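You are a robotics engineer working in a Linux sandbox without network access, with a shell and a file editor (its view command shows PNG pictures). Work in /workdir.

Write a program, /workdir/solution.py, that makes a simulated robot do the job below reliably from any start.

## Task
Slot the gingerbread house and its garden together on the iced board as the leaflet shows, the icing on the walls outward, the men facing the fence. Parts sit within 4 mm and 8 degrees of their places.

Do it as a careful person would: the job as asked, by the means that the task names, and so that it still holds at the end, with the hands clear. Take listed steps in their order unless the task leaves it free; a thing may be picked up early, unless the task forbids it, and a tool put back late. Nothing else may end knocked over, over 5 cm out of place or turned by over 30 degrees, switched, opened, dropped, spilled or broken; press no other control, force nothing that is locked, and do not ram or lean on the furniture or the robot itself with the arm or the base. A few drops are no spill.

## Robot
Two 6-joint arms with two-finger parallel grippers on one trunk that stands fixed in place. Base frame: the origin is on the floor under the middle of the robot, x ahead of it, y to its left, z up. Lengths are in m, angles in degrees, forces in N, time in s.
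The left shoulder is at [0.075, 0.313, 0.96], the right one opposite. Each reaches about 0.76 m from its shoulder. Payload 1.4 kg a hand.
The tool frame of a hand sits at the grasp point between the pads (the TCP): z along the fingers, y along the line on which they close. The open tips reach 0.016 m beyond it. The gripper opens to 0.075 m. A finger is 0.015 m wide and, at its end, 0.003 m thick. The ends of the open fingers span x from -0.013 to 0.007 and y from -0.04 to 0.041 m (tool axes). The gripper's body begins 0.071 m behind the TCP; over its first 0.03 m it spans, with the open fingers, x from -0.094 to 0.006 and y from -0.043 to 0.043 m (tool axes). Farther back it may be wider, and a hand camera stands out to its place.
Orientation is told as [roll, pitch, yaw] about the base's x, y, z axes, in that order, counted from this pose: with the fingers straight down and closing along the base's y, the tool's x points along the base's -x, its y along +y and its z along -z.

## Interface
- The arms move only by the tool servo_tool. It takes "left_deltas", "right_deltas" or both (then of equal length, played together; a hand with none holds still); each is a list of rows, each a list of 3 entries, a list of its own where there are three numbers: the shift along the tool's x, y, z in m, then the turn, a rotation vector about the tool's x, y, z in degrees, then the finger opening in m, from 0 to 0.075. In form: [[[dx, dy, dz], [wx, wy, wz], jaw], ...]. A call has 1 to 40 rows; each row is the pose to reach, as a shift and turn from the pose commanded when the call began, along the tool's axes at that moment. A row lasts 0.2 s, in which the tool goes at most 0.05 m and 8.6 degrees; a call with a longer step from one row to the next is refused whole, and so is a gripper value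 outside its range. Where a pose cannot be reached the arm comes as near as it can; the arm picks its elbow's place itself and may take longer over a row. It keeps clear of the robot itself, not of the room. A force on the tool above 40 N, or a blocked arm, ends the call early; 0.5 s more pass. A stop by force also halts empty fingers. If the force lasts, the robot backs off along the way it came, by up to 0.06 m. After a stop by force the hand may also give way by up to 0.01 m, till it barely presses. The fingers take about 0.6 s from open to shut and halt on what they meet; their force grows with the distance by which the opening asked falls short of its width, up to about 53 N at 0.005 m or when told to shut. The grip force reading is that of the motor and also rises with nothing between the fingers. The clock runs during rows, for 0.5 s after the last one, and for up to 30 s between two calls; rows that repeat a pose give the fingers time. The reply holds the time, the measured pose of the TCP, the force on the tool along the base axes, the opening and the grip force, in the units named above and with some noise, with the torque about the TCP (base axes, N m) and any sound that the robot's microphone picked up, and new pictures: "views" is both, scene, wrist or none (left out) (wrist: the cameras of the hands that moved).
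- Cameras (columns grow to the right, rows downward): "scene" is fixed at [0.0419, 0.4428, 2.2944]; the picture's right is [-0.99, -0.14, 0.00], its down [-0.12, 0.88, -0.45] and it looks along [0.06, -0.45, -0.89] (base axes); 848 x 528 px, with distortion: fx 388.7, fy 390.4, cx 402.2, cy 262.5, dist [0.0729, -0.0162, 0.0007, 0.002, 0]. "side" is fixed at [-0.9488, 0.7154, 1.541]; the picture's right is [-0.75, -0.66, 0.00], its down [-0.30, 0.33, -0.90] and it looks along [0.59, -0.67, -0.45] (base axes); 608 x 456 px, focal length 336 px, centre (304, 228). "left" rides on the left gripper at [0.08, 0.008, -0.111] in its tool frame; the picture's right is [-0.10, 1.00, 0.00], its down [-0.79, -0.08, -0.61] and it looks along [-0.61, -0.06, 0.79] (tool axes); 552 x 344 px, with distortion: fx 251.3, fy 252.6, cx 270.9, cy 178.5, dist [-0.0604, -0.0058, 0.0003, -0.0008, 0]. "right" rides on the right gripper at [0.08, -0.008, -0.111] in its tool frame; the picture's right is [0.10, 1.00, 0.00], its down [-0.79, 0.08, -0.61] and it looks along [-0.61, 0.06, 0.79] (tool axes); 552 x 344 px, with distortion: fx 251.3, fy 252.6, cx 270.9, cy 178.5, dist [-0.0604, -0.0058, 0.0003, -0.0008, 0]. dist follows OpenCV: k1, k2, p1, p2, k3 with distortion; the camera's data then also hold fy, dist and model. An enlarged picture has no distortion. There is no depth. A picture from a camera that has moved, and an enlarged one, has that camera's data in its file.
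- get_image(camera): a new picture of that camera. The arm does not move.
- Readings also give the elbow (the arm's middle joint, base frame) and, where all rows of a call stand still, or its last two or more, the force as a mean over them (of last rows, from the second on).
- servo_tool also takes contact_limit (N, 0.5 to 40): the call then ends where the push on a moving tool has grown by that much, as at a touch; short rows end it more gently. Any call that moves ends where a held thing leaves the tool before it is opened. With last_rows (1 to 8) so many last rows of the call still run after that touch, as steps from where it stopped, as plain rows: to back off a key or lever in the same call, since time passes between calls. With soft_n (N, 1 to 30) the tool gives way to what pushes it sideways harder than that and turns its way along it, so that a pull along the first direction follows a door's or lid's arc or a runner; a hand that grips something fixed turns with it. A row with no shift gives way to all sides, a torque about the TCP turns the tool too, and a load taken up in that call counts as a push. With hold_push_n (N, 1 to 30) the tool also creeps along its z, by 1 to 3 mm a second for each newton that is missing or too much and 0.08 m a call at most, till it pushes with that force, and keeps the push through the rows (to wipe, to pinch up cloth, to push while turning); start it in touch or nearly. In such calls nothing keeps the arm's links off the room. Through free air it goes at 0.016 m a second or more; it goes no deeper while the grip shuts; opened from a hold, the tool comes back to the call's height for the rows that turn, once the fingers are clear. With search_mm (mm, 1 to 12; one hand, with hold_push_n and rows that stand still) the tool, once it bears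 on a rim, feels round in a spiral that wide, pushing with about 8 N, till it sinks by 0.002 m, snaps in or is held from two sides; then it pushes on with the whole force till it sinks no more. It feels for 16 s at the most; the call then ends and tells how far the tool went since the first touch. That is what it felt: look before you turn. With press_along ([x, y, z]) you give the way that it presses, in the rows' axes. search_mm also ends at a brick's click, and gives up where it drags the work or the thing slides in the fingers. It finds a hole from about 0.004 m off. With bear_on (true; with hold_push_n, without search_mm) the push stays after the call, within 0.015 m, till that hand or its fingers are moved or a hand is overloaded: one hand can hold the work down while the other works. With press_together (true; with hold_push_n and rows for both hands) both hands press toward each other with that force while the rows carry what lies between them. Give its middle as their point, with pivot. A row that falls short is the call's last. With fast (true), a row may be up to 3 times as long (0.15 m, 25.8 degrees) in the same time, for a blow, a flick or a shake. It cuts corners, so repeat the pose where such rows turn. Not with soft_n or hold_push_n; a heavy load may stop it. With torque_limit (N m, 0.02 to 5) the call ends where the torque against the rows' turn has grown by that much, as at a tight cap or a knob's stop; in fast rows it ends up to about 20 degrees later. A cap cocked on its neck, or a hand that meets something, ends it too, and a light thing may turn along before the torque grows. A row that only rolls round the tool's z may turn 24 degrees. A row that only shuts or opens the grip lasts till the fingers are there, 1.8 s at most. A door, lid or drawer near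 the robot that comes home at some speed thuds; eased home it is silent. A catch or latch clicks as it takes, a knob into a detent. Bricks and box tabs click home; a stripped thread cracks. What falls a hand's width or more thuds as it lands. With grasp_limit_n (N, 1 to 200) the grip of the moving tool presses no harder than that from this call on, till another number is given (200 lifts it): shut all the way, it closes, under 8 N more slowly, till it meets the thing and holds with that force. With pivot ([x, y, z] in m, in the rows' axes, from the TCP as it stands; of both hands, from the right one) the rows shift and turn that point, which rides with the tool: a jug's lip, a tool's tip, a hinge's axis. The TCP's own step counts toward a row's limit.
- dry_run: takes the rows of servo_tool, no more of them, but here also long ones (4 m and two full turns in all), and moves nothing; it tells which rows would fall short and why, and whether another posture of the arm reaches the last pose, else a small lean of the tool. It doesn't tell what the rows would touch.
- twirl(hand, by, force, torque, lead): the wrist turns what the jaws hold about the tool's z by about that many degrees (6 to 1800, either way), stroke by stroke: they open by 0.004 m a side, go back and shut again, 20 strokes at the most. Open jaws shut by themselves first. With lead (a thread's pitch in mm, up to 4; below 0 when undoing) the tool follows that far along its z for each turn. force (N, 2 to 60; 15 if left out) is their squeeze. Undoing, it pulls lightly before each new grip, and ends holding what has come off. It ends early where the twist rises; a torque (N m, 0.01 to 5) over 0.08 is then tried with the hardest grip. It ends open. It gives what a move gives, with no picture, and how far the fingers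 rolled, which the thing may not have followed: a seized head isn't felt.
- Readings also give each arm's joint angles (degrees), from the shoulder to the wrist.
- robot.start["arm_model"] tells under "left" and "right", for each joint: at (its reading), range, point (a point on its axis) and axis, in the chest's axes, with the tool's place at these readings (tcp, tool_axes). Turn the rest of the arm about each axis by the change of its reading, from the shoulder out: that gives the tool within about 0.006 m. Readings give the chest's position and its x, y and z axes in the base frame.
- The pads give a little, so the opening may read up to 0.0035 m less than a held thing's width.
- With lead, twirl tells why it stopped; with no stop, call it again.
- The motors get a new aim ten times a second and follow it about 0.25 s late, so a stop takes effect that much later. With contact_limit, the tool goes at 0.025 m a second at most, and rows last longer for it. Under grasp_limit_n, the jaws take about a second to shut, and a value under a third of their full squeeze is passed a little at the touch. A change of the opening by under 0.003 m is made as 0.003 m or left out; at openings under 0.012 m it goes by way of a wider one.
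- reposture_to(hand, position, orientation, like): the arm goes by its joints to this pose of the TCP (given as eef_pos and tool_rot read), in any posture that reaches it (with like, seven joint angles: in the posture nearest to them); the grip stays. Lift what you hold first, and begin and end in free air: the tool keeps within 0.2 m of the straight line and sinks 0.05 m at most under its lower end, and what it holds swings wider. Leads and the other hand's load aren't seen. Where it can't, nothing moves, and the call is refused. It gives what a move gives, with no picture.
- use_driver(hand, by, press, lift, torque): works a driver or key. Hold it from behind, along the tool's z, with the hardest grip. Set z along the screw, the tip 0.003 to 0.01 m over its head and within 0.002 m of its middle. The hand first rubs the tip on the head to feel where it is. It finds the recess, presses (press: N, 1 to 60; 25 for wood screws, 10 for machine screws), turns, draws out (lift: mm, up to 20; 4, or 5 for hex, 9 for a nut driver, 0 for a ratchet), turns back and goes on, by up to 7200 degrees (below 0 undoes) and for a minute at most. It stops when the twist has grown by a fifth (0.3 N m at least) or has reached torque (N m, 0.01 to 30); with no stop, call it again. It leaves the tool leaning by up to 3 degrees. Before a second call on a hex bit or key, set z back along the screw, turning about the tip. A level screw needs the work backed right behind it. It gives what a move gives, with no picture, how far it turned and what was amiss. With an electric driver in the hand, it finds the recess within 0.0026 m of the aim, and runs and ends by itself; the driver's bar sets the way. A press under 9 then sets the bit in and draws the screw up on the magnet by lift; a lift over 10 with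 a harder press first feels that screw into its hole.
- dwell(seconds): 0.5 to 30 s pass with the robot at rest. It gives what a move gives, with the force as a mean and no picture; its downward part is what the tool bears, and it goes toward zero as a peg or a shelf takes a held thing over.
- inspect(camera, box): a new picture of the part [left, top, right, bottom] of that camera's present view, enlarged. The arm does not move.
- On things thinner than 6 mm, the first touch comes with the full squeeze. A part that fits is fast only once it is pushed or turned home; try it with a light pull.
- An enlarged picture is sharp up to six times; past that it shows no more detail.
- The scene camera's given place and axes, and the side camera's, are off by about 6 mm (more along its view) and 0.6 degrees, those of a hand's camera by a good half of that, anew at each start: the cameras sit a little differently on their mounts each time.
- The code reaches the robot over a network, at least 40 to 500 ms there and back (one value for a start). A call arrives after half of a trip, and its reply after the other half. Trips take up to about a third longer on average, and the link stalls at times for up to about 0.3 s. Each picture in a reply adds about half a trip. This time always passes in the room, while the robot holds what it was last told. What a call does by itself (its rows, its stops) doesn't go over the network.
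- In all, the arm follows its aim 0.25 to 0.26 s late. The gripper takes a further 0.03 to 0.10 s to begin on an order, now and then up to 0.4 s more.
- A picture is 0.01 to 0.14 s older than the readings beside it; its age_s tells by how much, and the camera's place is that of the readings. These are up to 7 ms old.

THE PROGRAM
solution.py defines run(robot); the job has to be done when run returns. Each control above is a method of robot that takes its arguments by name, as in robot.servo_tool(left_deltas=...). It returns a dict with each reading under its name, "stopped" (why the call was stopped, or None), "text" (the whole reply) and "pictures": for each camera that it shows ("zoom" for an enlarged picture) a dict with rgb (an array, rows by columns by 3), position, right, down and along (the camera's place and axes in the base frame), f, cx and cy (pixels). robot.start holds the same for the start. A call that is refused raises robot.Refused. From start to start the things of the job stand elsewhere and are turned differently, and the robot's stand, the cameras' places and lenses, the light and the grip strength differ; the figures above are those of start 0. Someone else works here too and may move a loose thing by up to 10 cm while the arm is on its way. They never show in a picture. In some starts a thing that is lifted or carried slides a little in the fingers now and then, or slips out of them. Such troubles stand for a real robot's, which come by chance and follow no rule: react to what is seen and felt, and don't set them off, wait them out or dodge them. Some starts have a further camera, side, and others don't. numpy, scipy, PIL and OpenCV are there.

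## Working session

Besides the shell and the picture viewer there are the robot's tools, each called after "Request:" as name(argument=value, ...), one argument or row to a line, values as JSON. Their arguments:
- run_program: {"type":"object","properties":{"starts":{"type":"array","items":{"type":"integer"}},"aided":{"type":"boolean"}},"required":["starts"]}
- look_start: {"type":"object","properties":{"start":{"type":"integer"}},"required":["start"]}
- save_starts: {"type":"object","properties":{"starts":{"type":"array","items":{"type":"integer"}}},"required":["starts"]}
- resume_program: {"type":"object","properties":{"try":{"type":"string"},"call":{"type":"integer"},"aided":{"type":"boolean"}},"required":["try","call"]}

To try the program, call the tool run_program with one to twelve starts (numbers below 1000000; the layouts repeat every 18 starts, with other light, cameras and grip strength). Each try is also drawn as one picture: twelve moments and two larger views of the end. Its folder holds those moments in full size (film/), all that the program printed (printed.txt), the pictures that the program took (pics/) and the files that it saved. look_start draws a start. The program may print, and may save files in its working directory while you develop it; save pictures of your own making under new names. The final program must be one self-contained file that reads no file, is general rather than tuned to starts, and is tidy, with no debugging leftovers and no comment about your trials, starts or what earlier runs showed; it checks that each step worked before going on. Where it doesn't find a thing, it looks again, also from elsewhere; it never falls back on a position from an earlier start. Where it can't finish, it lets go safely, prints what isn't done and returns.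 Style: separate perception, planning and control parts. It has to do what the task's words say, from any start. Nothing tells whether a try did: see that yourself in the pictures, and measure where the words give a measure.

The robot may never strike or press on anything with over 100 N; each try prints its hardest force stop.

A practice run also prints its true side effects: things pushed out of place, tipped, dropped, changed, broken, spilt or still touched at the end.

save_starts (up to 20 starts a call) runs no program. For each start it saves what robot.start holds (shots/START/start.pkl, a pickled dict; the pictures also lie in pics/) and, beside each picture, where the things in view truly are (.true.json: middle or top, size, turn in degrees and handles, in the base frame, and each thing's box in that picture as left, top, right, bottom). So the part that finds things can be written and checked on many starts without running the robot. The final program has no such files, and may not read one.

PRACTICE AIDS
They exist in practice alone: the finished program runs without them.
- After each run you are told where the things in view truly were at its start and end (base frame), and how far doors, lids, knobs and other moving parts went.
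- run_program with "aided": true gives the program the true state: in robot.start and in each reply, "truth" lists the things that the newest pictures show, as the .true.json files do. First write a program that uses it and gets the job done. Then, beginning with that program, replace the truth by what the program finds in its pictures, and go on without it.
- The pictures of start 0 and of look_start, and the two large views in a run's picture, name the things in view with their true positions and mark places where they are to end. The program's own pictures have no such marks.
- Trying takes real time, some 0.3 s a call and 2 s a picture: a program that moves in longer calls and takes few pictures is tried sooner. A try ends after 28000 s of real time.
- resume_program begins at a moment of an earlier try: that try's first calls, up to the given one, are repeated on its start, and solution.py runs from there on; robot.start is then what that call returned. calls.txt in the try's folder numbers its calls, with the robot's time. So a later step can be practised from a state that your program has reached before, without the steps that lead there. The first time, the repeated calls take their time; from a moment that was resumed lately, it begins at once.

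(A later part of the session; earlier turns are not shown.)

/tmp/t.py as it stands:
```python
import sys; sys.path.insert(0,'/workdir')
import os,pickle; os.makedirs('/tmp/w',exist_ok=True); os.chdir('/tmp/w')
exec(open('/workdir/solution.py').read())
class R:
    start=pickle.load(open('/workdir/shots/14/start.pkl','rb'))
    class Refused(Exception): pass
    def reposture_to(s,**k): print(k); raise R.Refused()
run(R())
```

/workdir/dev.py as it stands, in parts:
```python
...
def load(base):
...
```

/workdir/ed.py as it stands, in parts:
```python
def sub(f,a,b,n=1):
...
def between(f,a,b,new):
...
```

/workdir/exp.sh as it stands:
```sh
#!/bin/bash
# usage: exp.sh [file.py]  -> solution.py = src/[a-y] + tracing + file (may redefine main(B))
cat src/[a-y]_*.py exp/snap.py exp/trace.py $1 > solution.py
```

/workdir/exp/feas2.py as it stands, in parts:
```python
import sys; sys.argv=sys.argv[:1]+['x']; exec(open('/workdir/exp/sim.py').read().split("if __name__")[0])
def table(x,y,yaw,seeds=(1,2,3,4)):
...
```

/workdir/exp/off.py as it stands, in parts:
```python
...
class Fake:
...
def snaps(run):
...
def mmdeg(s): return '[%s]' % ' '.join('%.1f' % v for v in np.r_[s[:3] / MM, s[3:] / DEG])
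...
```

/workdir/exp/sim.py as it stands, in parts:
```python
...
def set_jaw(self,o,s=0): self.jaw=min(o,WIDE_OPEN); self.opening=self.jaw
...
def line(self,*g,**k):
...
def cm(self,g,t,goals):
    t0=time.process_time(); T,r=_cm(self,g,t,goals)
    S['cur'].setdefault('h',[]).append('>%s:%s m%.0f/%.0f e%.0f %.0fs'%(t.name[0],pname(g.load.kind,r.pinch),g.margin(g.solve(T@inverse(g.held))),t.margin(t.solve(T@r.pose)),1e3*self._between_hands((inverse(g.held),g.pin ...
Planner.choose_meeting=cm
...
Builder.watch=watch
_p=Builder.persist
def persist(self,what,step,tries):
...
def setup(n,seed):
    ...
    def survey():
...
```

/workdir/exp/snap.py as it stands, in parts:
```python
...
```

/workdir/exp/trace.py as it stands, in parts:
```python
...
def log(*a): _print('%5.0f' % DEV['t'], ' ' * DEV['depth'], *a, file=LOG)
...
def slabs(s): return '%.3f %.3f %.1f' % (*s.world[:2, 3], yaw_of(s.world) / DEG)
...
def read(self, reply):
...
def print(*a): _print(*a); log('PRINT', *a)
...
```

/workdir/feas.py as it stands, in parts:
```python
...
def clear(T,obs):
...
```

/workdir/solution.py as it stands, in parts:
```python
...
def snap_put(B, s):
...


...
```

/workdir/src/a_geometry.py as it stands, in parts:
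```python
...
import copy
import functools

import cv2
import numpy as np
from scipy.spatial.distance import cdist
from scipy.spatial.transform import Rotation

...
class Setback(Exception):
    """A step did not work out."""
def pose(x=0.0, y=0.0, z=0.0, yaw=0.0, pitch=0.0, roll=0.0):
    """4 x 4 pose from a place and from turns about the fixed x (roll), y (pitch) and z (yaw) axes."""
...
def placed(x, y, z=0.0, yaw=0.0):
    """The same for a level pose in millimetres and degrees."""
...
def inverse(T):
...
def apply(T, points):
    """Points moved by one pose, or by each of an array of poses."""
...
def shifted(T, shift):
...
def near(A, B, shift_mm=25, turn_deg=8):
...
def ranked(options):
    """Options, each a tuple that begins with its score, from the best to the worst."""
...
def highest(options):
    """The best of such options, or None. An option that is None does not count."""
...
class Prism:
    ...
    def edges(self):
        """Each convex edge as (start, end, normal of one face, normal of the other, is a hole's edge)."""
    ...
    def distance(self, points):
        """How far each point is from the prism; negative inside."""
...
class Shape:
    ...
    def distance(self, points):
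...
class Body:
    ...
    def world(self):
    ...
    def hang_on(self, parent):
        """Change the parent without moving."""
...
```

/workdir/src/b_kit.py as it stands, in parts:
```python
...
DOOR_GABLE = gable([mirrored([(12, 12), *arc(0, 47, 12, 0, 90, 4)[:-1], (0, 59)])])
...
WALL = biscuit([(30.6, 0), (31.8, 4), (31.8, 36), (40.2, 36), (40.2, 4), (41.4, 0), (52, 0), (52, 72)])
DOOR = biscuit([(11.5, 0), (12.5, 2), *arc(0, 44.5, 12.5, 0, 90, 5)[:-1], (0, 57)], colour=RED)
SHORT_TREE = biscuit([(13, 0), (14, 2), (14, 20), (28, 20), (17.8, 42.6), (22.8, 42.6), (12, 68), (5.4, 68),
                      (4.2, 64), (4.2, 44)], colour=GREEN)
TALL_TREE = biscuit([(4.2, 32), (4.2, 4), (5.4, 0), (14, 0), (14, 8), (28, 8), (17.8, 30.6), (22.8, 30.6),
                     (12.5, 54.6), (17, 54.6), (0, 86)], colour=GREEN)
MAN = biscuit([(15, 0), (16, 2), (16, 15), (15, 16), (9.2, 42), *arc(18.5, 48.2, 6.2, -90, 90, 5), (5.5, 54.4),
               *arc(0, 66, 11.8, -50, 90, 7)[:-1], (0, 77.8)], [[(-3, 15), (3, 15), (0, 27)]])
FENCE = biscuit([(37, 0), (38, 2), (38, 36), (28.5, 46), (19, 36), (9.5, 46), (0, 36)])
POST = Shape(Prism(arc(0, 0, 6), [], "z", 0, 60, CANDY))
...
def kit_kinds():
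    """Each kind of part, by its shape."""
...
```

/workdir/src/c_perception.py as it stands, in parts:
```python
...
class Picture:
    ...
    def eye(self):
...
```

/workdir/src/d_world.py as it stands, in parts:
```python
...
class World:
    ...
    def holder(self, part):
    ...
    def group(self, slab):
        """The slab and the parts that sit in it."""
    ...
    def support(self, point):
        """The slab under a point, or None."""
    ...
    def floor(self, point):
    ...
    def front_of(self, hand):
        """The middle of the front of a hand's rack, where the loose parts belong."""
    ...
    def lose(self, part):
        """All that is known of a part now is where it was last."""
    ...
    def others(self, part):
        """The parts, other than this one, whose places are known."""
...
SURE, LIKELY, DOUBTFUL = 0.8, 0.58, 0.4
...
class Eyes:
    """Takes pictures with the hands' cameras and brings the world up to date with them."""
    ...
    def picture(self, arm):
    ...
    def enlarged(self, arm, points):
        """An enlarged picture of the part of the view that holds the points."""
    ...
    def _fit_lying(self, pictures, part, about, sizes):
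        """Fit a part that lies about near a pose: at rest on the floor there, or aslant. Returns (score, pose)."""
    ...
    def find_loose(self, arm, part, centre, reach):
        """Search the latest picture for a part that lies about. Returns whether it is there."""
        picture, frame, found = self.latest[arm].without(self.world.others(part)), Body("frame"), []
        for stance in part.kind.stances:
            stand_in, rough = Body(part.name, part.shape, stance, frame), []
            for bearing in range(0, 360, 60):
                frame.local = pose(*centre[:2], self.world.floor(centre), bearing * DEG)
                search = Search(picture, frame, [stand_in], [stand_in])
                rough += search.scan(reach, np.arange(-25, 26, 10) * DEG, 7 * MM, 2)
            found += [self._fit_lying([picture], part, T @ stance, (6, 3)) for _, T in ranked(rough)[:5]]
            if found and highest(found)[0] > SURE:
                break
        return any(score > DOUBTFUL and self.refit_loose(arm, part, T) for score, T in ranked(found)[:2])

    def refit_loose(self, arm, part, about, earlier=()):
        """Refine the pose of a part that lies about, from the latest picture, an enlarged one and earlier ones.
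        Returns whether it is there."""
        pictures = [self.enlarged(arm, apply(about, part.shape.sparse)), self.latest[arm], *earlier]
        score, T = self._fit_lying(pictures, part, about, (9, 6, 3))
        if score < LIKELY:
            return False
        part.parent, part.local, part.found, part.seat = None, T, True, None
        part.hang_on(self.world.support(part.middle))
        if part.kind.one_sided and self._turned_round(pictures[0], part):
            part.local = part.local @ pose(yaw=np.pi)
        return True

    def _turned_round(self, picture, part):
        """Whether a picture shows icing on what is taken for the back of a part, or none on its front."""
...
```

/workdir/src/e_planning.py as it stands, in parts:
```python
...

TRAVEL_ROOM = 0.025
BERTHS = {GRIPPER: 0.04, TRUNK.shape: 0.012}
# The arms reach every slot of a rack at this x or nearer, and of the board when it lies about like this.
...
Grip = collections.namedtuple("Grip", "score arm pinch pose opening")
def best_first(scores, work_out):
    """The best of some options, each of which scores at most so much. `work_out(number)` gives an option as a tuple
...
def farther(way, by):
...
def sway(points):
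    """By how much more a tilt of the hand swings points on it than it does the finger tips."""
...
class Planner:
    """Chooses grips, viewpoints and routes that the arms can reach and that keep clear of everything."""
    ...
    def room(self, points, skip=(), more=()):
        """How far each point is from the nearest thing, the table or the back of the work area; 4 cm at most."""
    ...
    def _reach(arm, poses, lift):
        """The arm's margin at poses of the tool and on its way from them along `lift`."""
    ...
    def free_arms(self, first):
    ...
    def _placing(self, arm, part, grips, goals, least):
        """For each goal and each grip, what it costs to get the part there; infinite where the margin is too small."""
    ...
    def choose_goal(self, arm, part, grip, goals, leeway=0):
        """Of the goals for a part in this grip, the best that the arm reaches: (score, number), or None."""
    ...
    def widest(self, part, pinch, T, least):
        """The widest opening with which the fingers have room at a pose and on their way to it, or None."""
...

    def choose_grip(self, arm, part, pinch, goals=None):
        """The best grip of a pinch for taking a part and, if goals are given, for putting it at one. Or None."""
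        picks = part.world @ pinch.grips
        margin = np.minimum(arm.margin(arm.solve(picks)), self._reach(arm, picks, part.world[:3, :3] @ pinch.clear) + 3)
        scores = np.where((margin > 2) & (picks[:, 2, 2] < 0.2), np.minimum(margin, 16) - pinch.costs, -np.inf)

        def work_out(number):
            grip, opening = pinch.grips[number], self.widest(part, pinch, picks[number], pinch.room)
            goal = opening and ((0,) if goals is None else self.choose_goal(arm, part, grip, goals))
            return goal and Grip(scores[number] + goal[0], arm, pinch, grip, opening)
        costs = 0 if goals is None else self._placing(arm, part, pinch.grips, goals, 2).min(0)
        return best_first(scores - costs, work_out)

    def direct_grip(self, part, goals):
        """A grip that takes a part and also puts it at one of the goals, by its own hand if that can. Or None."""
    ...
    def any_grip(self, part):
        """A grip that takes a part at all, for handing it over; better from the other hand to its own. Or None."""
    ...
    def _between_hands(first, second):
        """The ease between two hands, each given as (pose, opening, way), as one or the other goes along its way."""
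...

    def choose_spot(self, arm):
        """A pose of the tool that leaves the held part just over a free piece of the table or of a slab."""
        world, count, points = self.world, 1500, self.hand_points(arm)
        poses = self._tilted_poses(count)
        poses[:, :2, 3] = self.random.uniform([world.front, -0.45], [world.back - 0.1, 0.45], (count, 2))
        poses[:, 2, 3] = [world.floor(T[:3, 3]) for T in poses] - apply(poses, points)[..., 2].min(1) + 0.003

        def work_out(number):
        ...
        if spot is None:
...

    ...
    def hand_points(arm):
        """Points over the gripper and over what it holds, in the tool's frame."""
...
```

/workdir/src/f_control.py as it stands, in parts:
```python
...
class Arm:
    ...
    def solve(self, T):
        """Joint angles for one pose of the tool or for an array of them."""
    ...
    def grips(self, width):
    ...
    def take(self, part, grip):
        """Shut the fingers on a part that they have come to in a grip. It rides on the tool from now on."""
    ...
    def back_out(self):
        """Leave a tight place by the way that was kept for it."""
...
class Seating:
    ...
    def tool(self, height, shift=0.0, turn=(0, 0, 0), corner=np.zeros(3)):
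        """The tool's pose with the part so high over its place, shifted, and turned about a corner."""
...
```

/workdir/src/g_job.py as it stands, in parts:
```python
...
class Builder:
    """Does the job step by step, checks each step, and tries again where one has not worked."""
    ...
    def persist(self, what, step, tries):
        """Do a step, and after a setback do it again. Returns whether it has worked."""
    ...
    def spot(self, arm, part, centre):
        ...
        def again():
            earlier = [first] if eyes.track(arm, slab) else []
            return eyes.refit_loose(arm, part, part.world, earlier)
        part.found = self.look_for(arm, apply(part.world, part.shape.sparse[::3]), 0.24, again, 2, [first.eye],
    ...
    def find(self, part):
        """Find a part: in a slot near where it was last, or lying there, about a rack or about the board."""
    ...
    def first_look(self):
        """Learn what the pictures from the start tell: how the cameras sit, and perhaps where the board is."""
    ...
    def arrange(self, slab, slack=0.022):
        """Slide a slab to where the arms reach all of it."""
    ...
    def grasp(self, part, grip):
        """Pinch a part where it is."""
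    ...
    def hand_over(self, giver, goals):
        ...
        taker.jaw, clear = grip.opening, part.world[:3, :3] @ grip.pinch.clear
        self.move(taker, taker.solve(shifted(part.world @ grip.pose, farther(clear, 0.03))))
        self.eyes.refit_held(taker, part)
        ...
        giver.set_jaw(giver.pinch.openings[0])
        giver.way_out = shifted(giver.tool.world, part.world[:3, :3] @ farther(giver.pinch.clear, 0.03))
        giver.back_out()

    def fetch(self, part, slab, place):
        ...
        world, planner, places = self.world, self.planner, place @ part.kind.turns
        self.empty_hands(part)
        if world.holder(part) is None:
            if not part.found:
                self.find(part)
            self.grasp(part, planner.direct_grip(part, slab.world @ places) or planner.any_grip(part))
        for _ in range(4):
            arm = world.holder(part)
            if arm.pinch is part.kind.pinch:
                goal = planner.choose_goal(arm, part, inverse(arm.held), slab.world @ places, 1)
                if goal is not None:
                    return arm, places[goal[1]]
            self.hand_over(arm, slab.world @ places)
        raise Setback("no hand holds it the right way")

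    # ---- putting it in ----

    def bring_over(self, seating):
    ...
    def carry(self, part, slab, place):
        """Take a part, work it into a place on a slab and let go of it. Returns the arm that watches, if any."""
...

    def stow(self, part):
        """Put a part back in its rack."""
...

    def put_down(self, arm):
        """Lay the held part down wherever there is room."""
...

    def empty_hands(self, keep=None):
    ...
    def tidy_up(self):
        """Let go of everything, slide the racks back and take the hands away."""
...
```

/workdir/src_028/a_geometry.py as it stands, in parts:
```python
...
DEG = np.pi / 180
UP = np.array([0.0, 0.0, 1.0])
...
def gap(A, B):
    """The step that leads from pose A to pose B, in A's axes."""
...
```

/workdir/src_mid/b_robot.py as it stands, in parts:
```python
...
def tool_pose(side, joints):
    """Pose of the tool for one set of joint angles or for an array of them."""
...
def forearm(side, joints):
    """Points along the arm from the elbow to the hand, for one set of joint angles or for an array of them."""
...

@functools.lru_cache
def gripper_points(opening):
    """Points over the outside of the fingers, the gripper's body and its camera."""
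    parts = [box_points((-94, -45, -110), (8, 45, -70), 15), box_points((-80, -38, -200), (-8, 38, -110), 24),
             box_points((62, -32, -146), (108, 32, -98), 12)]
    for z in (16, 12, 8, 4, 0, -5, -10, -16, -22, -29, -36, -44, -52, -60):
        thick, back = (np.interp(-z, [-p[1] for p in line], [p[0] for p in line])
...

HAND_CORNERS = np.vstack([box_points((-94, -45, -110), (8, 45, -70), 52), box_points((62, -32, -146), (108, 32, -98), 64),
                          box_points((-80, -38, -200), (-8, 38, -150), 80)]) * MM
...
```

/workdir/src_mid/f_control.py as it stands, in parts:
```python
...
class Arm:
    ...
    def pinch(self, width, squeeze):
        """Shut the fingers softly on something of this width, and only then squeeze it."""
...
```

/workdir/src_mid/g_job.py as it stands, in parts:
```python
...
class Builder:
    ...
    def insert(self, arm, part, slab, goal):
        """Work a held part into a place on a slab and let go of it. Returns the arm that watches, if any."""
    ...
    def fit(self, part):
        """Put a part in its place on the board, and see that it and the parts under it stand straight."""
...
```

```bash
cd /workdir && grep -n "CRADLE\|RIDGE_STICK" src_028/b_kit.py | cut -c1-260; grep -h -A3 "> carry ridge" runs/028_start{5,7,11,16}/log.txt | grep choose_grip; for r in 5 7 11 16; do grep -A14 "> carry ridge" runs/028_start$r/log.txt | grep "pinch"; done; cat /tmp/sim1.txt | grep -v "rack \|board " | tail -n +13
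```

```text
64:RIDGE_STICK = Shape(Prism(arc(0, 0, 6), [], "x", -50, 50, CANDY))
80:CRADLE = Shape(Prism(rectangle(-115, -195, 30, 60), [], "z", -17, 10, WOOD), spacing=10)
145:        self.lying = [self._lying(turn) for turn in ((0,) if shape in (ROOF, RIDGE_STICK) else (90, -90)[:3 - len(turns[:2])])]
146:        self.bearings = np.arange(0, 180 if shape in (POST, RIDGE_STICK) else 360, 10) * DEG
172:        self.lies = self.shape in (ROOF, RIDGE_STICK)
216:    stick = Kind(RIDGE_STICK, [(x, 11) for x in (0, -18, 18, -38, 38)], width=12, tilt=30, room=-2.5, turns=either_way,
   55     choose_grip right ridge stick score 6.9 lean 0 open 36 (1.4s)
  733    choose_grip right ridge stick score 2.8 lean -30 open 22 
   56     choose_grip right ridge stick score 6.7 lean 0 open 36 (1.0s)
  636    choose_grip right ridge stick score 0.8 lean -15 open 22 
   32     choose_grip right ridge stick score 6.9 lean -20 open 36 (2.1s)
  699    choose_grip right ridge stick score 6.6 lean -20 open 36 
   47     choose_grip right ridge stick score 6.0 lean -20 open 36 (1.7s)
  576    choose_grip right ridge stick score -2.9 lean -20 open 36 
   75     pinch  11.4 
  754    pinch  10.9 
   77     pinch  11.2 
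  654    pinch  11.2 
   57     pinch  11.0 
  719    pinch  11.0 
  744    pinch  11.0 
   68     pinch  10.8 
  593    pinch  11.0 
  k=part.kind; c=S['cur']; c['score']=r.score; c['lean']=np.arccos(-r.pose[:3,2]@r.pinch.way)/DEG; c['open']=r.opening/MM
  door gable     score 15 lean 0 open 31 room 18 marg 2 miss 0 face 90 vis 94 slants 2 smarg 26 sroom 24 rel 31 1s
layout 5
  ridge stick    score 12 lean 0 open 36 room 15 marg 6 miss 0 face 87 vis 80 slants 1 smarg 45 sroom -3 rel 21 1s
layout 6
  ridge stick    score 12 lean 0 open 28 room 6 marg 14 miss 0 face 86 vis 82 slants 1 smarg 38 sroom -3 rel 21 3s
layout 7
```

```bash
cd /workdir && export OMP_NUM_THREADS=1 OPENBLAS_NUM_THREADS=1; python - <<'EOF'
from ed import *
sub('e_planning.py',"    def choose_spot(self",'''    def choose_layover(self, arm, goals):
        """A place on the arm's rack where it can lay the held part down, to take it again for one of the goals."""
        part, rack, best = arm.load, self.world.racks[arm.name], None
        there = copy.copy(part)
        there.parent = rack
        for there.local in (shifted(placed(arm.side * x, y, 0, yaw), part.home[2, 3] * UP)
                            for y in (-160, -30, -90, -190) for x in (30, 90, -20) for yaw in range(0, 360, 30)):
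            if self.room(apply(there.world, part.shape.sparse), [part, rack, *self.hands]).min() > 0.015:
                goal = self.choose_goal(arm, part, inverse(arm.held), there.world @ part.kind.turns)
                grip = goal and self.choose_grip(arm, there, part.kind.pinch, goals)
                best = highest([best, grip and (goal[0] + grip.score, there.local)])
            if best and best[0] > 8:
                break
        if best is None:
            raise Setback("there is no place to take a new grip on it")
        return best[1]

    def choose_spot(self''')
between('g_job.py',"        self.empty_hands(part)\n        if world.holder","        raise Setback(\"no hand holds",'''        self.empty_hands(part)
        for _ in range(4):
            if not part.found:
                self.find(part)
            if world.holder(part) is None:
                self.grasp(part, planner.direct_grip(part, slab.world @ places) or planner.any_grip(part))
            arm = world.holder(part)
            if arm.pinch is part.kind.pinch:
                goal = planner.choose_goal(arm, part, inverse(arm.held), slab.world @ places, 1)
                if goal is not None:
                    return arm, places[goal[1]]
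            if part.lies:
                self.lay(part, world.racks[arm.name], planner.choose_layover(arm, slab.world @ places))
            else:
                self.hand_over(arm, slab.world @ places)
''')
between('g_job.py',"    def stow(self","    def put_down(",'''    def lay(self, part, rack, place):
        """Put a part on a rack or in one of its slots."""
        self.carry(part, rack, place)
        if part.lies:
            part.local, part.seat = place, None

    def stow(self, part):
        self.lay(part, self.world.racks[part.hand], part.home)

''')
sub('exp/sim.py',"np.arccos(-r.pose[:3,2]@r.pinch.way)","np.arccos(min(1,-r.pose[:3,2]@r.pinch.way))")
EOF
V=1 python exp/sim.py 2 1 | grep stick;  cat /tmp/sim1.txt | grep -v "rack \|board " | tail -n +19
```

```text
  ridge stick    score -6 lean 15 open 36 room 2 marg 10 miss 0 face 90 vis 86 slants 1 smarg 19 sroom -3 rel 21 2s
  ridge stick    score 11 lean 15 open 36 room 11 marg 9 miss 0 face 85 vis 84 slants 1 smarg 19 sroom 5 rel 21 5s
layout 7
  ridge stick    score 11 lean 5 open 36 room 17 marg 15 miss 0 face 86 vis 81 slants 1 smarg 21 sroom -3 rel 21 1s
  ridge stick    score -3 lean 0 open 36 room 12 marg 3 miss 0 slants 1 smarg 20 sroom 5 face 96 vis 84 rel 21 3s
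  tall tree      score 8 lean 20 open 31 room 18 marg 2 miss 0 slants 1 smarg 19 sroom 33 face 91 vis 89 rel 16 2s
layout 8
  ridge stick    score 11 lean 0 open 36 room 21 marg 8 miss 0 face 87 vis 81 slants 1 smarg 31 sroom -3 rel 21 1s
layout 9
```

```bash
cd /workdir && cat > exp/drop.py <<'EOF'
def main(B):
    world = B.world; P = world.parts
    start = int(re.search(r'(\d+)\D*$', os.getcwd()).group(1)) if 'SCEN' not in globals() else 0
    key = round(B.eyes.robot.start['left_eef_pos'][1], 4)
    scen = SCEN.get(key, SCEN[None]); log('scenario', key, scen, os.getcwd())
    rnd = np.random.default_rng(int(key * 1e4) + SEED)
    B.first_look(); B.persist('survey', B.survey, 2)
    for slab in world.slabs[::-1]:
        B.persist(slab.name, lambda: B.arrange(slab), 5)
    def drop(part):
        B.grasp(part, B.planner.direct_grip(part, world.board.world @ part.goal @ part.kind.turns))
        arm = world.holder(part); arm.back_out()
        arm.line(shifted(arm.tool.world, rnd.uniform([-.015, -.015, -.015], [.015, .015, .04])) @ pose(roll=rnd.normal(0, 5) * DEG))
        arm.set_jaw(0.03); world.lose(part); log('DROPPED', part.name)
    for k in scen:
        part = P[abs(k) % 100]
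        if k < 100: B.persist('drop', lambda: drop(part), 2)
        if not B.persist(part.name, lambda: B.fit(part), 5):
            B.persist('hands', B.empty_hands, 1)
    B.tidy_up()
SEED = 0
EOF
python - <<'EOF'
import pickle
sc={0:[0,1,2,3],3:[0,1,2,3],1:[4,8,9,10],4:[4,8,9,10],9:[11,12,13,14],12:[11,12,13,15]}
d={round(pickle.load(open(f'/workdir/shots/{n}/start.pkl','rb'))['left_eef_pos'][1],4):v for n,v in sc.items()}; d[None]=[0,10,12]
print(d); open('/workdir/exp/drop.py','a').write('SCEN = %r\n'%d)
EOF
sed -i '/start = int/d' exp/drop.py; ./exp.sh exp/drop.py; python /tmp/t.py 2>&1 | tail -3
```

```text
{0.4872: [0, 1, 2, 3], 0.1217: [0, 1, 2, 3], 0.1241: [4, 8, 9, 10], 0.2339: [4, 8, 9, 10], 0.1475: [11, 12, 13, 14], 0.1395: [11, 12, 13, 15], None: [0, 10, 12]}
{'hand': 'right', 'position': [0.29427813297321026, -0.1576585348360529, 1.02217606973035], 'orientation': [0.8293735211654517, -0.25954307254290154, 0.2997069760359402]}
AttributeError: 'R' object has no attribute 'servo_tool'
t 0 calls 2 real 3 cpu 5 fitted: 0000000000000000
```

```bash
cd /workdir && export OMP_NUM_THREADS=1 OPENBLAS_NUM_THREADS=1; cat > exp/simdrop.py <<'EOF'
import sys; ARGS=sys.argv[1:]; __name__='x'
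exec(open('/workdir/exp/sim.py').read())
for n in map(int,ARGS[0].split(',')):
    B=setup(n,int(ARGS[1])); B.survey(); W=B.world; rnd=np.random.default_rng(n+int(ARGS[1])*50); print('layout',n)
    with __import__('contextlib').redirect_stdout(None):
        for slab in W.slabs[::-1]: B.persist('x',lambda:B.arrange(slab),1)
    for p in W.parts:
        if not p.lies:
            for t in range(300):
                c=apply(W.racks[p.hand].world@p.home,np.zeros(3))+rnd.uniform(-.07,.07,3)*(1+t/100)
                T=pose(*c[:2],W.floor(c),rnd.uniform(0,7))@p.kind.resting[rnd.integers(2)]; pts=apply(T,p.shape.sparse)
                if len({W.floor(q) for q in pts[::5]})==1 and min(o.shape.distance(apply(inverse(o.world),pts)).min() for o in W.others(p))>.003: break
            p.parent,p.local,p.seat=None,T,None; p.hang_on(W.support(c))
            print('%4.0f %4.0f'%tuple(c[:2]*1e3),end='')
            V=1; B.persist(p.name,lambda:B.fit(p),1)
        else: p.parent,p.local,p.seat=W.board,p.goal,p.goal
EOF
python exp/simdrop.py 0 1 2>&1 | sed 's/slants.*rel [0-9]*//; s/face [0-9]* vis [0-9]*//' | cut -c1-200
```

```text
layout 0
 599  399door gable: there is no clear way
  door gable    FAILED score 13 lean 15 open 16 h ['l:edge1', '>r:std m26/33 e10 3s'] room 9 marg 11 miss 0  6s
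 620 -361  window gable   score 13 lean 20 open 16 h ['r:edge1', '>l:std m36/20 e5 1s'] room -18 marg 3 miss 0   9s
 458  365  left wall      score 16 lean 0 open 68 h ['l:edge0', '>r:std m30/31 e16 1s'] room 10 marg 6 miss 0   4s
 454 -290  right wall     score 16 lean 0 open 68 h ['r:edge0', '>l:std m29/28 e8 1s'] room -14 marg 3 miss 0   5s
 407  293door: there is no way to hand it over
  door          FAILED score 16 lean 0 open 41 h ['l:edge0'] room 6 marg 11 miss 0  5s
 572  316short tree: there is no way to hand it over
  short tree    FAILED score 13 lean 25 open 65 h ['l:edge1'] room 18 marg 12 miss 0  2s
 469 -285  tall tree      score 15 lean 5 open 72 h ['r:edge1', '>l:std m26/25 e20 1s'] room -1 marg 3 miss 0   7s
 459  293  left man       score 16 lean 0 open 65 h ['l:edge1', '>r:foot m23/28 e16 10s', '>l:std m27/28 e28 1s'] room 18 marg 4 miss 0   15s
 454 -274  right man      score 16 lean 0 open 65 h ['r:edge0', '>l:foot m26/31 e6 5s', '>r:std m20/31 e29 1s'] room -15 marg 8 miss 0   9s
 388  319  left fence     score 16 lean 0 open 62 h ['l:edge0', '>r:edge1 m21/27 e15 2s', '>l:std m30/33 e11 1s'] room 2 marg 3 miss 15   9s
 327 -292  right fence    score 16 lean 0 open 62 h ['r:edge0', '>l:edge1 m30/21 e15 2s', '>r:std m22/18 e10 1s'] room 6 marg 11 miss 0   7s
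 367  308  left post      score 16 lean 0 open 28 h ['l:edge0', '>r:std m26/46 e14 20s'] room 16 marg 7 miss 0   23s
 356 -216right post: there is no clear way
  right post    FAILED score 16 lean 0 open 28 h ['r:edge1', '>l:std m21/29 e10 10s'] room 24 marg 7 miss 0  15s
```

```bash
cd /workdir && export OMP_NUM_THREADS=1 OPENBLAS_NUM_THREADS=1; cat > /tmp/fl.py <<'EOF'
exec(open('/workdir/exp/off.py').read())
Q=[]; _f=Eyes._fit_lying
def f(s,*a): r=_f(s,*a); Q.append('%.2f'%r[0]); return r
Eyes._fit_lying=f
for run in sys.argv[1:]:
    S=[s for s in snaps(run) if s['tag']=='pic' and 'file' in s]
    R=Fake(run); B=Builder(R); W=B.world
    for k in (5,6,7):
        for i,sn in enumerate(S[:-1]):
            snap_put(B,S[i+1]['s'])
            if W.parts[k].found: break
        else: print(run,k,'never'); continue
        want=W.parts[k].world
        j=max(j for j in range(i+1) if not S[j]['zoom'])
        snap_put(B,S[i]['s']); arm=B.arms[S[j]['cam']]; R.next[arm.name]=S[j]['file']; B.eyes.picture(arm); p=W.parts[k]
        c=W.front_of(p.hand) if np.linalg.norm((W.front_of(p.hand)-want[:3,3])[:2])<.19 else want[:3,3]+[.05,.05,0]
        t=time.process_time(); Q.clear(); r=B.eyes.find_loose(arm,p,c,.19)
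        print(run[5:],k,r,','.join(Q),mmdeg(gap(want,p.world)) if r else '','%.0fs'%(time.process_time()-t))
EOF
python /tmp/fl.py runs/028_start{2,13,5} runs/027_start{6,12,14} 2>&1 | cut -c1-220
```

```text
028_start2 5 True 0.75,0.66,0.56,0.37,0.37,0.76,0.38,0.27,0.33,0.62,0.71,0.31,0.39,0.61,0.59,0.71,0.60,0.39,0.26,0.37,0.73,0.56,0.56,0.31,0.26,0.60 [-0.1 -0.9 -0.4 0.0 0.1 -1.0] 23s
028_start2 6 True 0.88,0.72,0.40,0.71,0.52,0.74 [-0.3 -0.1 -0.2 -0.0 0.2 -0.2] 5s
028_start2 7 True 0.76,0.81,0.74,0.70,0.16,0.61 [-0.0 -0.1 -0.1 0.0 0.0 -0.0] 3s
028_start13 5 False 0.80,0.78,0.38,0.35,0.24,0.80,0.80,0.34,0.39,0.23,0.80,0.80,0.39,0.33,0.28,0.80,0.78,0.46,0.59,0.25,0.80,0.78,0.31,0.53,0.41,0.43,0.43  23s
028_start13 6 True 0.72,0.70,0.72,0.60,0.33,0.71,0.60,0.44,0.72,0.70,0.72,0.60,0.72,0.40,0.69,0.60,0.71,0.70,0.64,0.74,0.72,0.72,0.69,0.71,0.24,0.67 [-0.3 0.9 -0.3 0.2 -0.0 0.0] 23s
028_start13 7 True 0.78,0.88,0.65,0.88,0.81,0.54,0.60 [-0.2 0.3 -0.1 -0.0 -0.0 -0.2] 3s
028_start5 5 False 0.63,0.40,0.44,0.48,0.25,0.50,0.48,0.47,0.42,0.26,0.50,0.44,0.40,0.42,0.23,0.53,0.48,0.42,0.48,0.18,0.51,0.53,0.48,0.36,0.51,0.31,0.32  22s
028_start5 6 False 0.61,0.61,0.41,0.38,0.28,0.63,0.37,0.61,0.39,0.27,0.63,0.61,0.25,0.27,0.33,0.61,0.64,0.42,0.39,0.28,0.63,0.61,0.52,0.51,0.19,0.38,0.41  23s
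028_start5 7 True 0.73,0.75,0.75,0.65,0.45,0.75,0.78,0.71,0.64,0.38,0.80 [0.4 -0.1 -0.3 0.1 -0.0 -179.8] 5s
027_start6 5 False 0.60,0.35,0.21,0.23,0.24,0.23,0.60,0.40,0.25,0.21,0.63,0.41,0.45,0.25,0.22,0.63,0.44,0.20,0.22,0.24,0.60,0.43,0.23,0.37,0.23,0.47,0.46  21s
027_start6 6 False 0.69,0.43,0.70,0.42,0.26,0.66,0.71,0.35,0.27,0.36,0.71,0.67,0.24,0.48,0.27,0.69,0.67,0.39,0.42,0.31,0.70,0.50,0.49,0.67,0.22,0.47,0.47  22s
027_start6 7 False 0.73,0.81,0.76,0.66,0.49,0.50,0.47  3s
027_start12 5 False 0.81,0.66,0.46,0.81,0.24,0.57,0.56  5s
027_start12 6 True 0.72,0.44,0.24,0.41,0.44,0.55,0.43,0.36,0.27,0.64,0.48,0.34,0.43,0.61,0.61,0.68,0.37,0.31,0.29,0.39,0.62,0.58,0.35,0.43,0.55,0.58 [-0.1 0.7 -0.8 -0.2 -0.3 0.2] 22s
027_start12 7 False 0.79,0.77,0.75,0.66,0.33,0.83,0.78,0.70,0.59,0.26,0.27,0.25  5s
027_start14 5 False 0.74,0.75,0.57,0.68,0.26,0.75,0.25,0.75,0.26,0.31,0.75,0.64,0.65,0.26,0.19,0.59,0.56,0.75,0.75,0.25,0.75,0.75,0.33,0.61,0.23,0.52,0.53  21s
027_start14 6 False 0.71,0.59,0.37,0.60,0.31,0.68,0.50,0.26,0.55,0.33,0.68,0.43,0.25,0.33,0.60,0.68,0.48,0.67,0.18,0.24,0.68,0.51,0.30,0.36,0.29,0.50,0.50  20s
027_start14 7 False 0.71,0.72,0.55,0.59,0.44,0.76,0.54,0.85,0.62,0.61,0.51,0.37  5s
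```

```bash
cd /workdir && export OMP_NUM_THREADS=1 OPENBLAS_NUM_THREADS=1; sed -i "s/^        t=time.process_time(); Q.clear()/        R.inspect=lambda camera,box: dict(pictures=dict(zoom=loadpic(S[i]['file'])))\n&/" /tmp/fl.py; sed -i "s/','.join(Q)/','.join(Q[:5])+' .. '+','.join(Q[-2:])/" /tmp/fl.py; python /tmp/fl.py runs/028_start{13,5} runs/027_start{6,12} 2>&1 | cut -c1-220; grep -h "_loose" runs/028_start{13,5}/log.txt | head -14 | cut -c1-150;  cat /tmp/sim1.txt | grep -v "rack \|board " | tail -n +25 | grep -i "fail\|layout\|:"| tr '\n' ' '
```

```text
028_start13 5 True 0.80,0.78,0.38,0.35,0.24 .. 0.41,0.96 [0.0 0.0 -0.0 0.0 0.0 0.0] 20s
028_start13 6 True 0.72,0.70,0.72,0.60,0.33 .. 0.24,0.98 [-0.0 -0.0 -0.0 0.0 0.0 -0.0] 21s
028_start13 7 True 0.78,0.88,0.65,0.88,0.81 .. 0.81,0.98 [0.0 -0.0 -0.0 0.0 0.0 180.0] 2s
028_start5 5 True 0.63,0.40,0.44,0.48,0.25 .. 0.51,0.90 [0.0 -0.0 -0.0 -0.0 -0.0 0.0] 20s
028_start5 6 True 0.61,0.61,0.41,0.38,0.28 .. 0.19,0.93 [-0.0 -0.0 0.0 -0.0 -0.0 -0.0] 21s
028_start5 7 True 0.73,0.75,0.75,0.65,0.45 .. 0.38,0.99 [0.1 0.0 -0.2 -0.0 0.0 180.0] 4s
027_start6 5 True 0.60,0.35,0.21,0.23,0.24 .. 0.23,0.85 [-0.0 -0.0 -0.3 0.5 -0.0 -0.0] 21s
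027_start6 6 True 0.69,0.43,0.70,0.42,0.26 .. 0.22,0.88 [0.0 -0.0 0.0 0.0 0.0 -0.0] 21s
027_start6 7 True 0.73,0.81,0.76,0.66,0.49 .. 0.49,1.00 [0.0 0.0 -0.0 -0.0 0.0 0.0] 2s
027_start12 5 True 0.81,0.66,0.46,0.81,0.24 .. 0.24,0.94 [0.0 0.0 0.1 0.0 -0.0 -0.0] 5s
027_start12 6 True 0.72,0.44,0.24,0.41,0.44 .. 0.55,0.93 [-0.0 -0.1 0.0 -0.1 0.0 -0.0] 21s
027_start12 7 True 0.79,0.77,0.75,0.66,0.33 .. 0.26,0.91 [-0.0 -0.0 0.0 0.0 -0.0 0.0] 4s
   16   refit_loose left left roof True 0.78,0.69,0.18,0.96>0.96 0.447 0.226 -91.5 z0.761 tilt 0 #4 
   16  find_loose left left roof True  0.447 0.226 -91.5 z0.761 #5 (4.4s)
   37   refit_loose right right roof False 0.35,0.45,0.20,0.44>0.44 0.000 0.000 0.0 z0.000 tilt 0 #8 
   37  find_loose right right roof False  0.000 0.000 0.0 z0.000 #9 (4.0s)
   48   refit_loose right right roof True 0.73,0.69,0.28,0.98>0.98 0.402 -0.539 73.5 z0.760 tilt 0 #10 
   48  find_loose right right roof True  0.402 -0.539 73.5 z0.760 #11 (4.5s)
   48   refit_loose right ridge stick True 0.73,0.72,0.62,0.97>0.97 0.438 -0.378 33.6 z0.766 tilt 0 #12 
   48  find_loose right ridge stick True  0.438 -0.378 33.6 z0.766 #13 (1.3s)
  457    refit_loose left left roof True 1.03>1.03 0.314 0.215 -92.0 z0.755 tilt 0 #32 
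  517    refit_loose right right roof True 0.99>0.99 0.290 -0.539 73.0 z0.756 tilt 0 #37 
 1098     refit_loose right ridge stick True 0.97>0.97 0.328 -0.378 32.4 z0.762 tilt 0 #75 
   16   refit_loose left left roof True 0.50,0.40,0.26,0.90>0.90 0.333 0.330 -90.5 z0.756 tilt 0 #4 
   16  find_loose left left roof True  0.333 0.330 -90.5 z0.756 #5 (4.5s)
   38   refit_loose right right roof True 0.62,0.40,0.20,0.93>0.93 0.276 -0.431 149.3 z0.757 tilt 0 #7 
layout 9 layout 10 layout 11 layout 12 layout 13 layout 14 layout 15 layout 16 layout 17 
```

```bash
cd /workdir && export OMP_NUM_THREADS=1 OPENBLAS_NUM_THREADS=1; python - <<'EOF'
from ed import *
between('d_world.py',"        return any(score > DOUBTFUL and self.refit_loose","        part.parent, part.local, part.found, part.seat = None, T",'''        distinct = []
        for score, T in ranked(found):
            if score > DOUBTFUL and not any(near(T, each, 10, 15) for each in distinct):
                distinct.append(T)
        return self.refit_loose(arm, part, distinct[:3])

    def refit_loose(self, arm, part, poses, earlier=()):
        """Find a part that lies about near one of some poses, from the latest picture, an enlarged one and earlier
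        ones. Returns whether it is there."""
        found = [(0, None)]
        for T in poses:
            picture = self.enlarged(arm, apply(T, part.shape.sparse))
            found.append((*self._fit_lying([picture, self.latest[arm], *earlier], part, T, (9, 6, 3)), picture))
            if found[-1][0] > 0.96:
                break
        if highest(found)[0] < LIKELY:
            return False
        _, T, picture = highest(found)
''')
sub('d_world.py',"self._turned_round(pictures[0], part)","self._turned_round(picture, part)")
sub('d_world.py',"found = [(0, None)]","found = [(0,)]")
sub('g_job.py',"refit_loose(arm, part, part.world","refit_loose(arm, part, [part.world]",0)
EOF
cat > /tmp/hh.py <<'EOF'
import sys; sys.path.insert(0,'/workdir')
from lib import *
K=kit_kinds(); names={DOOR_GABLE:'gable',WALL:'wall',DOOR:'door',SHORT_TREE:'stree',TALL_TREE:'ttree',MAN:'man',FENCE:'fence',POST:'post'}
def best(g,p,t,o):
    G=t.grips[::max(1,len(t.grips)//12)]
    return sorted(1e3*Planner._between_hands((g,p.openings[0],farther(p.clear,.03)),(h,t.openings[o],farther(t.clear,.03))) for h in G)[-2]
for s,nm in names.items():
    if nm not in sys.argv[1:]: continue
    k=K[s]
    for p in k.edges[::2]:
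        lean=np.round(np.arccos(np.minimum(1,-p.grips[:,:3,2]@p.way))/DEG)
        for g in p.grips[np.isin(lean,(0,25))]:
            print(nm,'at',np.round(g[[0,2],3]*1e3),'x',np.round(g[:3,0],1),' '.join('%s %.0f/%.0f'%(n,best(g,p,t,0),best(g,p,t,1)) for n,t in zip(('std','foot'),(k.pinch,*k.feet))))
    if k.feet:
        for a,b,n in ((k.pinch,k.feet[0],'std>foot'),(k.feet[0],k.pinch,'foot>std')): print(nm,n,[round(best(g,a,b,0)) for g in a.grips[::len(a.grips)//4]])
EOF
time python /tmp/hh.py door stree fence man
```

```text
door at [-0. 31.] x [-0.   0.4 -0.9] std 2/2 foot 3/3
door at [ 0. 36.] x [-0. -0. -1.] std 1/1 foot 11/12
door at [ 0. 41.] x [-0.  -0.4 -0.9] std 0/0 foot 15/15
door at [ 0. 41.] x [0.  0.4 0.9] std 2/2 foot 11/12
door at [ 0. 36.] x [0. 0. 1.] std 5/6 foot 3/3
door at [-0. 31.] x [ 0.  -0.4  0.9] std 6/6 foot 0/0
door std>foot [21, 18, 18, 19, 14]
door foot>std [21, 18, 13, 18, 15]
stree at [-0. 16.] x [-0.   0.4 -0.9] std 15/16 foot 3/3
stree at [ 0. 21.] x [-0. -0. -1.] std 5/5 foot 14/15
stree at [ 0. 26.] x [-0.  -0.4 -0.9] std 0/1 foot 16/17
stree at [ 0. 26.] x [0.  0.4 0.9] std 3/3 foot 10/11
stree at [ 0. 21.] x [0. 0. 1.] std 15/16 foot 2/3
stree at [-0. 16.] x [ 0.  -0.4  0.9] std 19/20 foot 0/0
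stree std>foot [19, 14, 13, 14, 12]
stree foot>std [20, 15, 10, 16, 11]
man at [-0. 44.] x [-0.   0.4 -0.9] std 12/12 foot 4/5
man at [ 0. 48.] x [-0. -0. -1.] std 3/3 foot 16/16
man at [ 0. 53.] x [-0.  -0.4 -0.9] std 0/1 foot 22/23
man at [ 0. 53.] x [0.  0.4 0.9] std 3/3 foot 19/21
man at [ 0. 48.] x [0. 0. 1.] std 12/13 foot 8/9
man at [-0. 44.] x [ 0.  -0.4  0.9] std 16/17 foot 0/1
man std>foot [28, 31, 26, 31, 27]
man foot>std [27, 31, 21, 31, 22]
fence at [-33.  23.] x [-0.9  0.4 -0. ] std 3/4 foot 3/4
fence at [-28.  23.] x [-1.  0.  0.] std 1/1 foot 1/1
fence at [-24.  23.] x [-0.9 -0.4  0. ] std 0/1 foot 1/1
fence at [-24.  23.] x [ 0.9  0.4 -0. ] std 3/3 foot 2/3
fence at [-28.  23.] x [ 1. -0. -0.] std 8/9 foot 8/9
fence at [-33.  23.] x [ 0.9 -0.4 -0. ] std 12/12 foot 10/9
fence at [24. 23.] x [-0.9  0.4 -0. ] std 3/3 foot 3/3
fence at [28. 23.] x [-1.  0.  0.] std 9/10 foot 8/8
fence at [33. 23.] x [-0.9 -0.4  0. ] std 13/11 foot 10/8
fence at [33. 23.] x [ 0.9  0.4 -0. ] std 4/4 foot 4/5
fence at [28. 23.] x [ 1. -0. -0.] std 1/1 foot 1/1
fence at [24. 23.] x [ 0.9 -0.4 -0. ] std 0/1 foot 0/1
fence std>foot [8, 2, 2, 4, 2]
fence foot>std [9, 2, 2, 6, 2]
real	0m44.184s
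user	0m40.602s
sys	0m3.486s
```

```bash
cd /workdir && export OMP_NUM_THREADS=1 OPENBLAS_NUM_THREADS=1; python - <<'EOF'
from ed import *
E='e_planning.py'
sub('a_geometry.py',"from scipy.spatial.distance import cdist\n","from scipy.spatial import KDTree\n")
sub('a_geometry.py',"import functools\n","import functools\nimport itertools\n")
sub('b_robot.py',"HAND_CORNERS = ",'''@functools.lru_cache
def gripper_tree(opening):
    return KDTree(gripper_points(opening))


HAND_CORNERS = ''')
between(E,"    def choose_grip(self","    def choose_layover(",'''    def choose_grip(self, arm, part, pinch, sequel, costs=0):
        """The best grip of a pinch for taking a part, or None. `sequel(pose)` tells what a grip costs later on, as a
        tuple that begins with a score of -costs at most, or None if the grip leads nowhere."""
        picks = part.world @ pinch.grips
        margin = np.minimum(arm.margin(arm.solve(picks)), self._reach(arm, picks, part.world[:3, :3] @ pinch.clear) + 3)
        scores = np.where((margin > 2) & (picks[:, 2, 2] < 0.2), np.minimum(margin, 16) - pinch.costs, -np.inf)

        def work_out(number):
            opening = self.widest(part, pinch, picks[number], pinch.room)
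            later = opening and sequel(pinch.grips[number])
            return later and Grip(scores[number] + later[0], arm, pinch, pinch.grips[number], opening)
        return best_first(scores - costs, work_out)

    def placing_grip(self, arm, part, goals):
        pinch = part.kind.pinch
        return self.choose_grip(arm, part, pinch, lambda grip: self.choose_goal(arm, part, grip, goals),
                                self._placing(arm, part, pinch.grips, goals, 2).min(0))

    def direct_grip(self, part, goals):
        """A grip that takes a part and also puts it at one of the goals, by its own hand if that can. Or None."""
        return next(filter(None, (self.placing_grip(arm, part, goals) for arm in self.free_arms(part.hand))), None)

    def any_grip(self, part, goals):
        """A grip that takes a part and from which it can be brought into another grip, best at one go. Or None."""
        def sequel(arm, pinch, grip):
            if part.lies:
                return (0,)
            takings = next(self._takings(self.world.other(arm), part, pinch, grip, goals), None)
            return takings and (takings[0].score - 8 * (takings[0].pinch is not part.kind.pinch),)
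        return highest(self.choose_grip(arm, part, pinch, functools.partial(sequel, arm, pinch))
                       for arm in self.free_arms(part.hand) for pinch in (part.kind.pinch, *part.kind.edges))

    # ---- changing the grip ----

    @staticmethod
    def _between_hands(A, first, B, second, axes=np.eye(3)):
        """The ease between two open hands at these poses in their pinches, as one or the other comes or goes."""
        points, tree = gripper_points(first.openings[0]), gripper_tree(second.openings[0])
        ways = farther(first.clear, PASSING), -farther(second.clear, PASSING)
        poses = shifted(np.array([A] * 5), np.vstack([np.zeros(3), *ways, *np.divide(ways, 3)]) @ axes.T)
        distance, nearest = tree.query(apply(inverse(B) @ poses, points), distance_upper_bound=0.06)
        return (distance / np.maximum(sway(points), sway(tree.data).take(nearest, mode="clip"))).min()

    def _takings(self, taker, part, pinch, given, goals):
        """The grips in which a hand can take a part that the other holds so, as a ranked list for each pinch.
        First come those for putting it in at one of the goals, then those for handing it back."""
        kind = part.kind
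        for other in (kind.pinch, *kind.feet, *kind.edges):
            poses, costs = other.grips[::3], other.costs[::3]
            if other is kind.pinch:
                costs = costs + self._placing(taker, part, poses, goals, 2).min(0) / 3
            eases = ((self._between_hands(given, pinch, poses[k], other), k) for k in np.argsort(costs)[:24]
                     if costs[k] < np.inf)
            grips = ranked(Grip(700 * min(ease - 0.015, 0) - costs[k], taker, other, poses[k], other.openings[0])
                           for ease, k in eases if ease > 0.006)
            suits = (grip for grip in grips if other is not kind.pinch or self.choose_goal(taker, part, grip.pose, goals))
            grips = list(itertools.islice(suits, 5))
            if grips:
                yield grips

    def choose_meeting(self, giver, taker, goals):
        """A pose of the held part in the air between the arms, and the grip in which the other hand takes it there."""
        part, given, count = giver.load, inverse(giver.held), 12000
        poses = np.array([np.eye(4)] * count)
        poses[:, :3, :3] = Rotation.from_quat(self.random.standard_normal((count, 4))).as_matrix()
        poses[:, :3, 3] = self.random.uniform([0.3, -0.1, 0.16], [0.42, 0.1, 0.3], (count, 3)) + self.world.table * UP
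        poses = poses @ pose(*-part.shape.middle)
        giving = self._reach(giver, poses @ given, poses[:, :3, :3] @ farther(giver.pinch.clear, PASSING))
        poses, giving = poses[giving > 8], giving[giving > 8]
        joints = giver.solve(poses @ given)

        def meet(grip):
            others = taker.solve(poses @ grip.pose)
            taking = self._reach(taker, poses @ grip.pose, poses[:, :3, :3] @ farther(grip.pinch.clear, PASSING))
            apart = np.linalg.norm(forearm(giver.side, joints)[:, :, None] - forearm(taker.side, others)[:, None], axis=-1)
            scores = grip.score + np.minimum(giving, taking).clip(max=20) - 0.3 * np.abs(joints - giver.joints).sum(1)
            scores[(taking < 8) | (apart.min((1, 2)) < 0.13)] = -np.inf
            scores[np.argsort(-scores)[60:]] = -np.inf

            def work_out(number):
                T = poses[number]
                by_motors = self._between_hands(tool_pose(giver.side, joints[number] - giver.offsets), giver.pinch,
                                                tool_pose(taker.side, others[number] - taker.offsets), grip.pinch, T[:3, :3])
                points = np.vstack([apply(T @ given, self.hand_points(giver)),
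                                    apply(T @ grip.pose, gripper_points(grip.opening))])
                if by_motors > 0.004 and self.room(points, [part, *self.hands]).min() > TRAVEL_ROOM:
                    return scores[number] - 1000 * max(0.008 - by_motors, 0), T, grip
            return best_first(scores, work_out)

        for grips in self._takings(taker, part, giver.pinch, given, goals):
            best = highest(meet(grip) for grip in grips)
            if best:
                return best[1:]
        raise Setback("there is no way to hand it over")

''')
sub(E,"self.choose_grip(arm, there, part.kind.pinch, goals)","self.placing_grip(arm, there, goals)")
sub(E,"TRAVEL_ROOM = 0.025\n","# The room that a travelling hand keeps, and how much farther than usual it backs off from the other hand.\nTRAVEL_ROOM, PASSING = 0.025, 0.03\n")
J='g_job.py'
sub(J,"farther(clear, 0.03)","farther(clear, PASSING)")
sub(J,"farther(giver.pinch.clear, 0.03)","farther(giver.pinch.clear, PASSING)")
sub(J,"""                self.grasp(part, planner.direct_grip(part, slab.world @ places) or planner.any_grip(part))""","""                goals = slab.world @ places
                self.grasp(part, planner.direct_grip(part, goals) or planner.any_grip(part, goals))""")
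sub('exp/sim.py',"(inverse(g.held),g.pinch.openings[0],g.pinch.clear),(r.pose,r.opening,r.pinch.clear)","inverse(g.held),g.pinch,r.pose,r.pinch")
sub('exp/sim.py',"_p=Builder.persist","""_rt=Planner.route
def rt(self,arm,goal):
    try: return _rt(self,arm,goal)
    except Setback:
        import traceback; print('ROUTE',arm.name,arm.joints/DEG,goal/DEG,[f.name for f in traceback.extract_stack()[-6:-2]]); raise
Planner.route=rt
_p=Builder.persist""")
EOF
python exp/simdrop.py 0 1 2>&1 | sed 's/slants.*rel [0-9]*//; s/face [0-9]* vis [0-9]*//' | cut -c1-200
```

```text
layout 0
 599  399ROUTE right [-22.9   8.  100.5  71.4  90.  -22.9] [ 82.7   7.  130.1  19.1 152.6 -63. ] ['carry', 'fetch', 'hand_over', 'move']
door gable: there is no clear way
  door gable    FAILED score 7 lean 15 open 16 h ['l:edge1', '>r:std m26/33 e10 1s'] room 9 marg 11 miss 0  4s
 620 -361  window gable   score 5 lean 20 open 16 h ['r:edge1', '>l:foot m49/24 e20 0s', '>r:std m22/35 einf 0s'] room 9 marg 13 miss 0   5s
 458  365  left wall      score 9 lean 0 open 68 h ['l:edge0', '>r:std m24/33 e17 0s'] room 10 marg 6 miss 0   6s
 454 -290  right wall     score 12 lean 0 open 68 h ['r:edge0', '>l:std m27/28 e17 0s'] room 10 marg 9 miss 0   13s
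 407  293  door           score 2 lean 30 open 41 h ['l:edge0', '>r:foot m26/18 e10 1s', '>l:std m21/17 e15 0s'] room 3 marg 5 miss 0   9s
 572  316  short tree     score -1 lean 10 open 65 h ['l:edge1', '>r:foot m22/25 e11 1s', '>l:std m18/16 e16 0s'] room -13 marg 6 miss 0   12s
 469 -285  tall tree      score 14 lean 5 open 72 h ['r:edge1', '>l:std m29/28 e27 0s'] room -1 marg 3 miss 0   3s
 459  293  left man       score 9 lean 30 open 65 h ['l:edge1', '>r:std m21/24 e14 0s'] room -3 marg 8 miss 0   7s
 454 -274  right man      score 6 lean 15 open 65 h ['r:edge0', '>l:foot m30/33 e14 0s', '>r:std m27/23 e32 0s'] room 8 marg 10 miss 0   5s
 388  319ROUTE left [ 79.4  -5.1 144.4  -8.5 145.1 -87.2] [-22.9   8.  100.5  71.4  90.  -22.9] ['show', 'travel', 'park', 'move']
left fence: there is no clear way
  left fence    FAILED score 10 lean 5 open 62 h ['l:edge0', '>r:std m21/27 e7 0s'] room -4 marg 19 miss 0  7s
 327 -292ROUTE left [ 79.4  -5.1 144.4  -8.5 145.1 -87.2] [-22.9   8.  100.5  71.4  90.  -22.9] ['approach', 'travel', 'park', 'move']
right fence: there is no clear way
  right fence   FAILED score 8 lean 0 open 62 h ['r:edge0'] 6s
 367  308  left post      score 13 lean 15 open 28 h ['l:edge0', '>r:std m32/44 e15 1s'] room -12 marg 12 miss 0   7s
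 356 -216  right post     score 14 lean 15 open 28 h ['r:edge1', '>l:std m27/29 e15 0s'] room 16 marg 4 miss 0   9s
```

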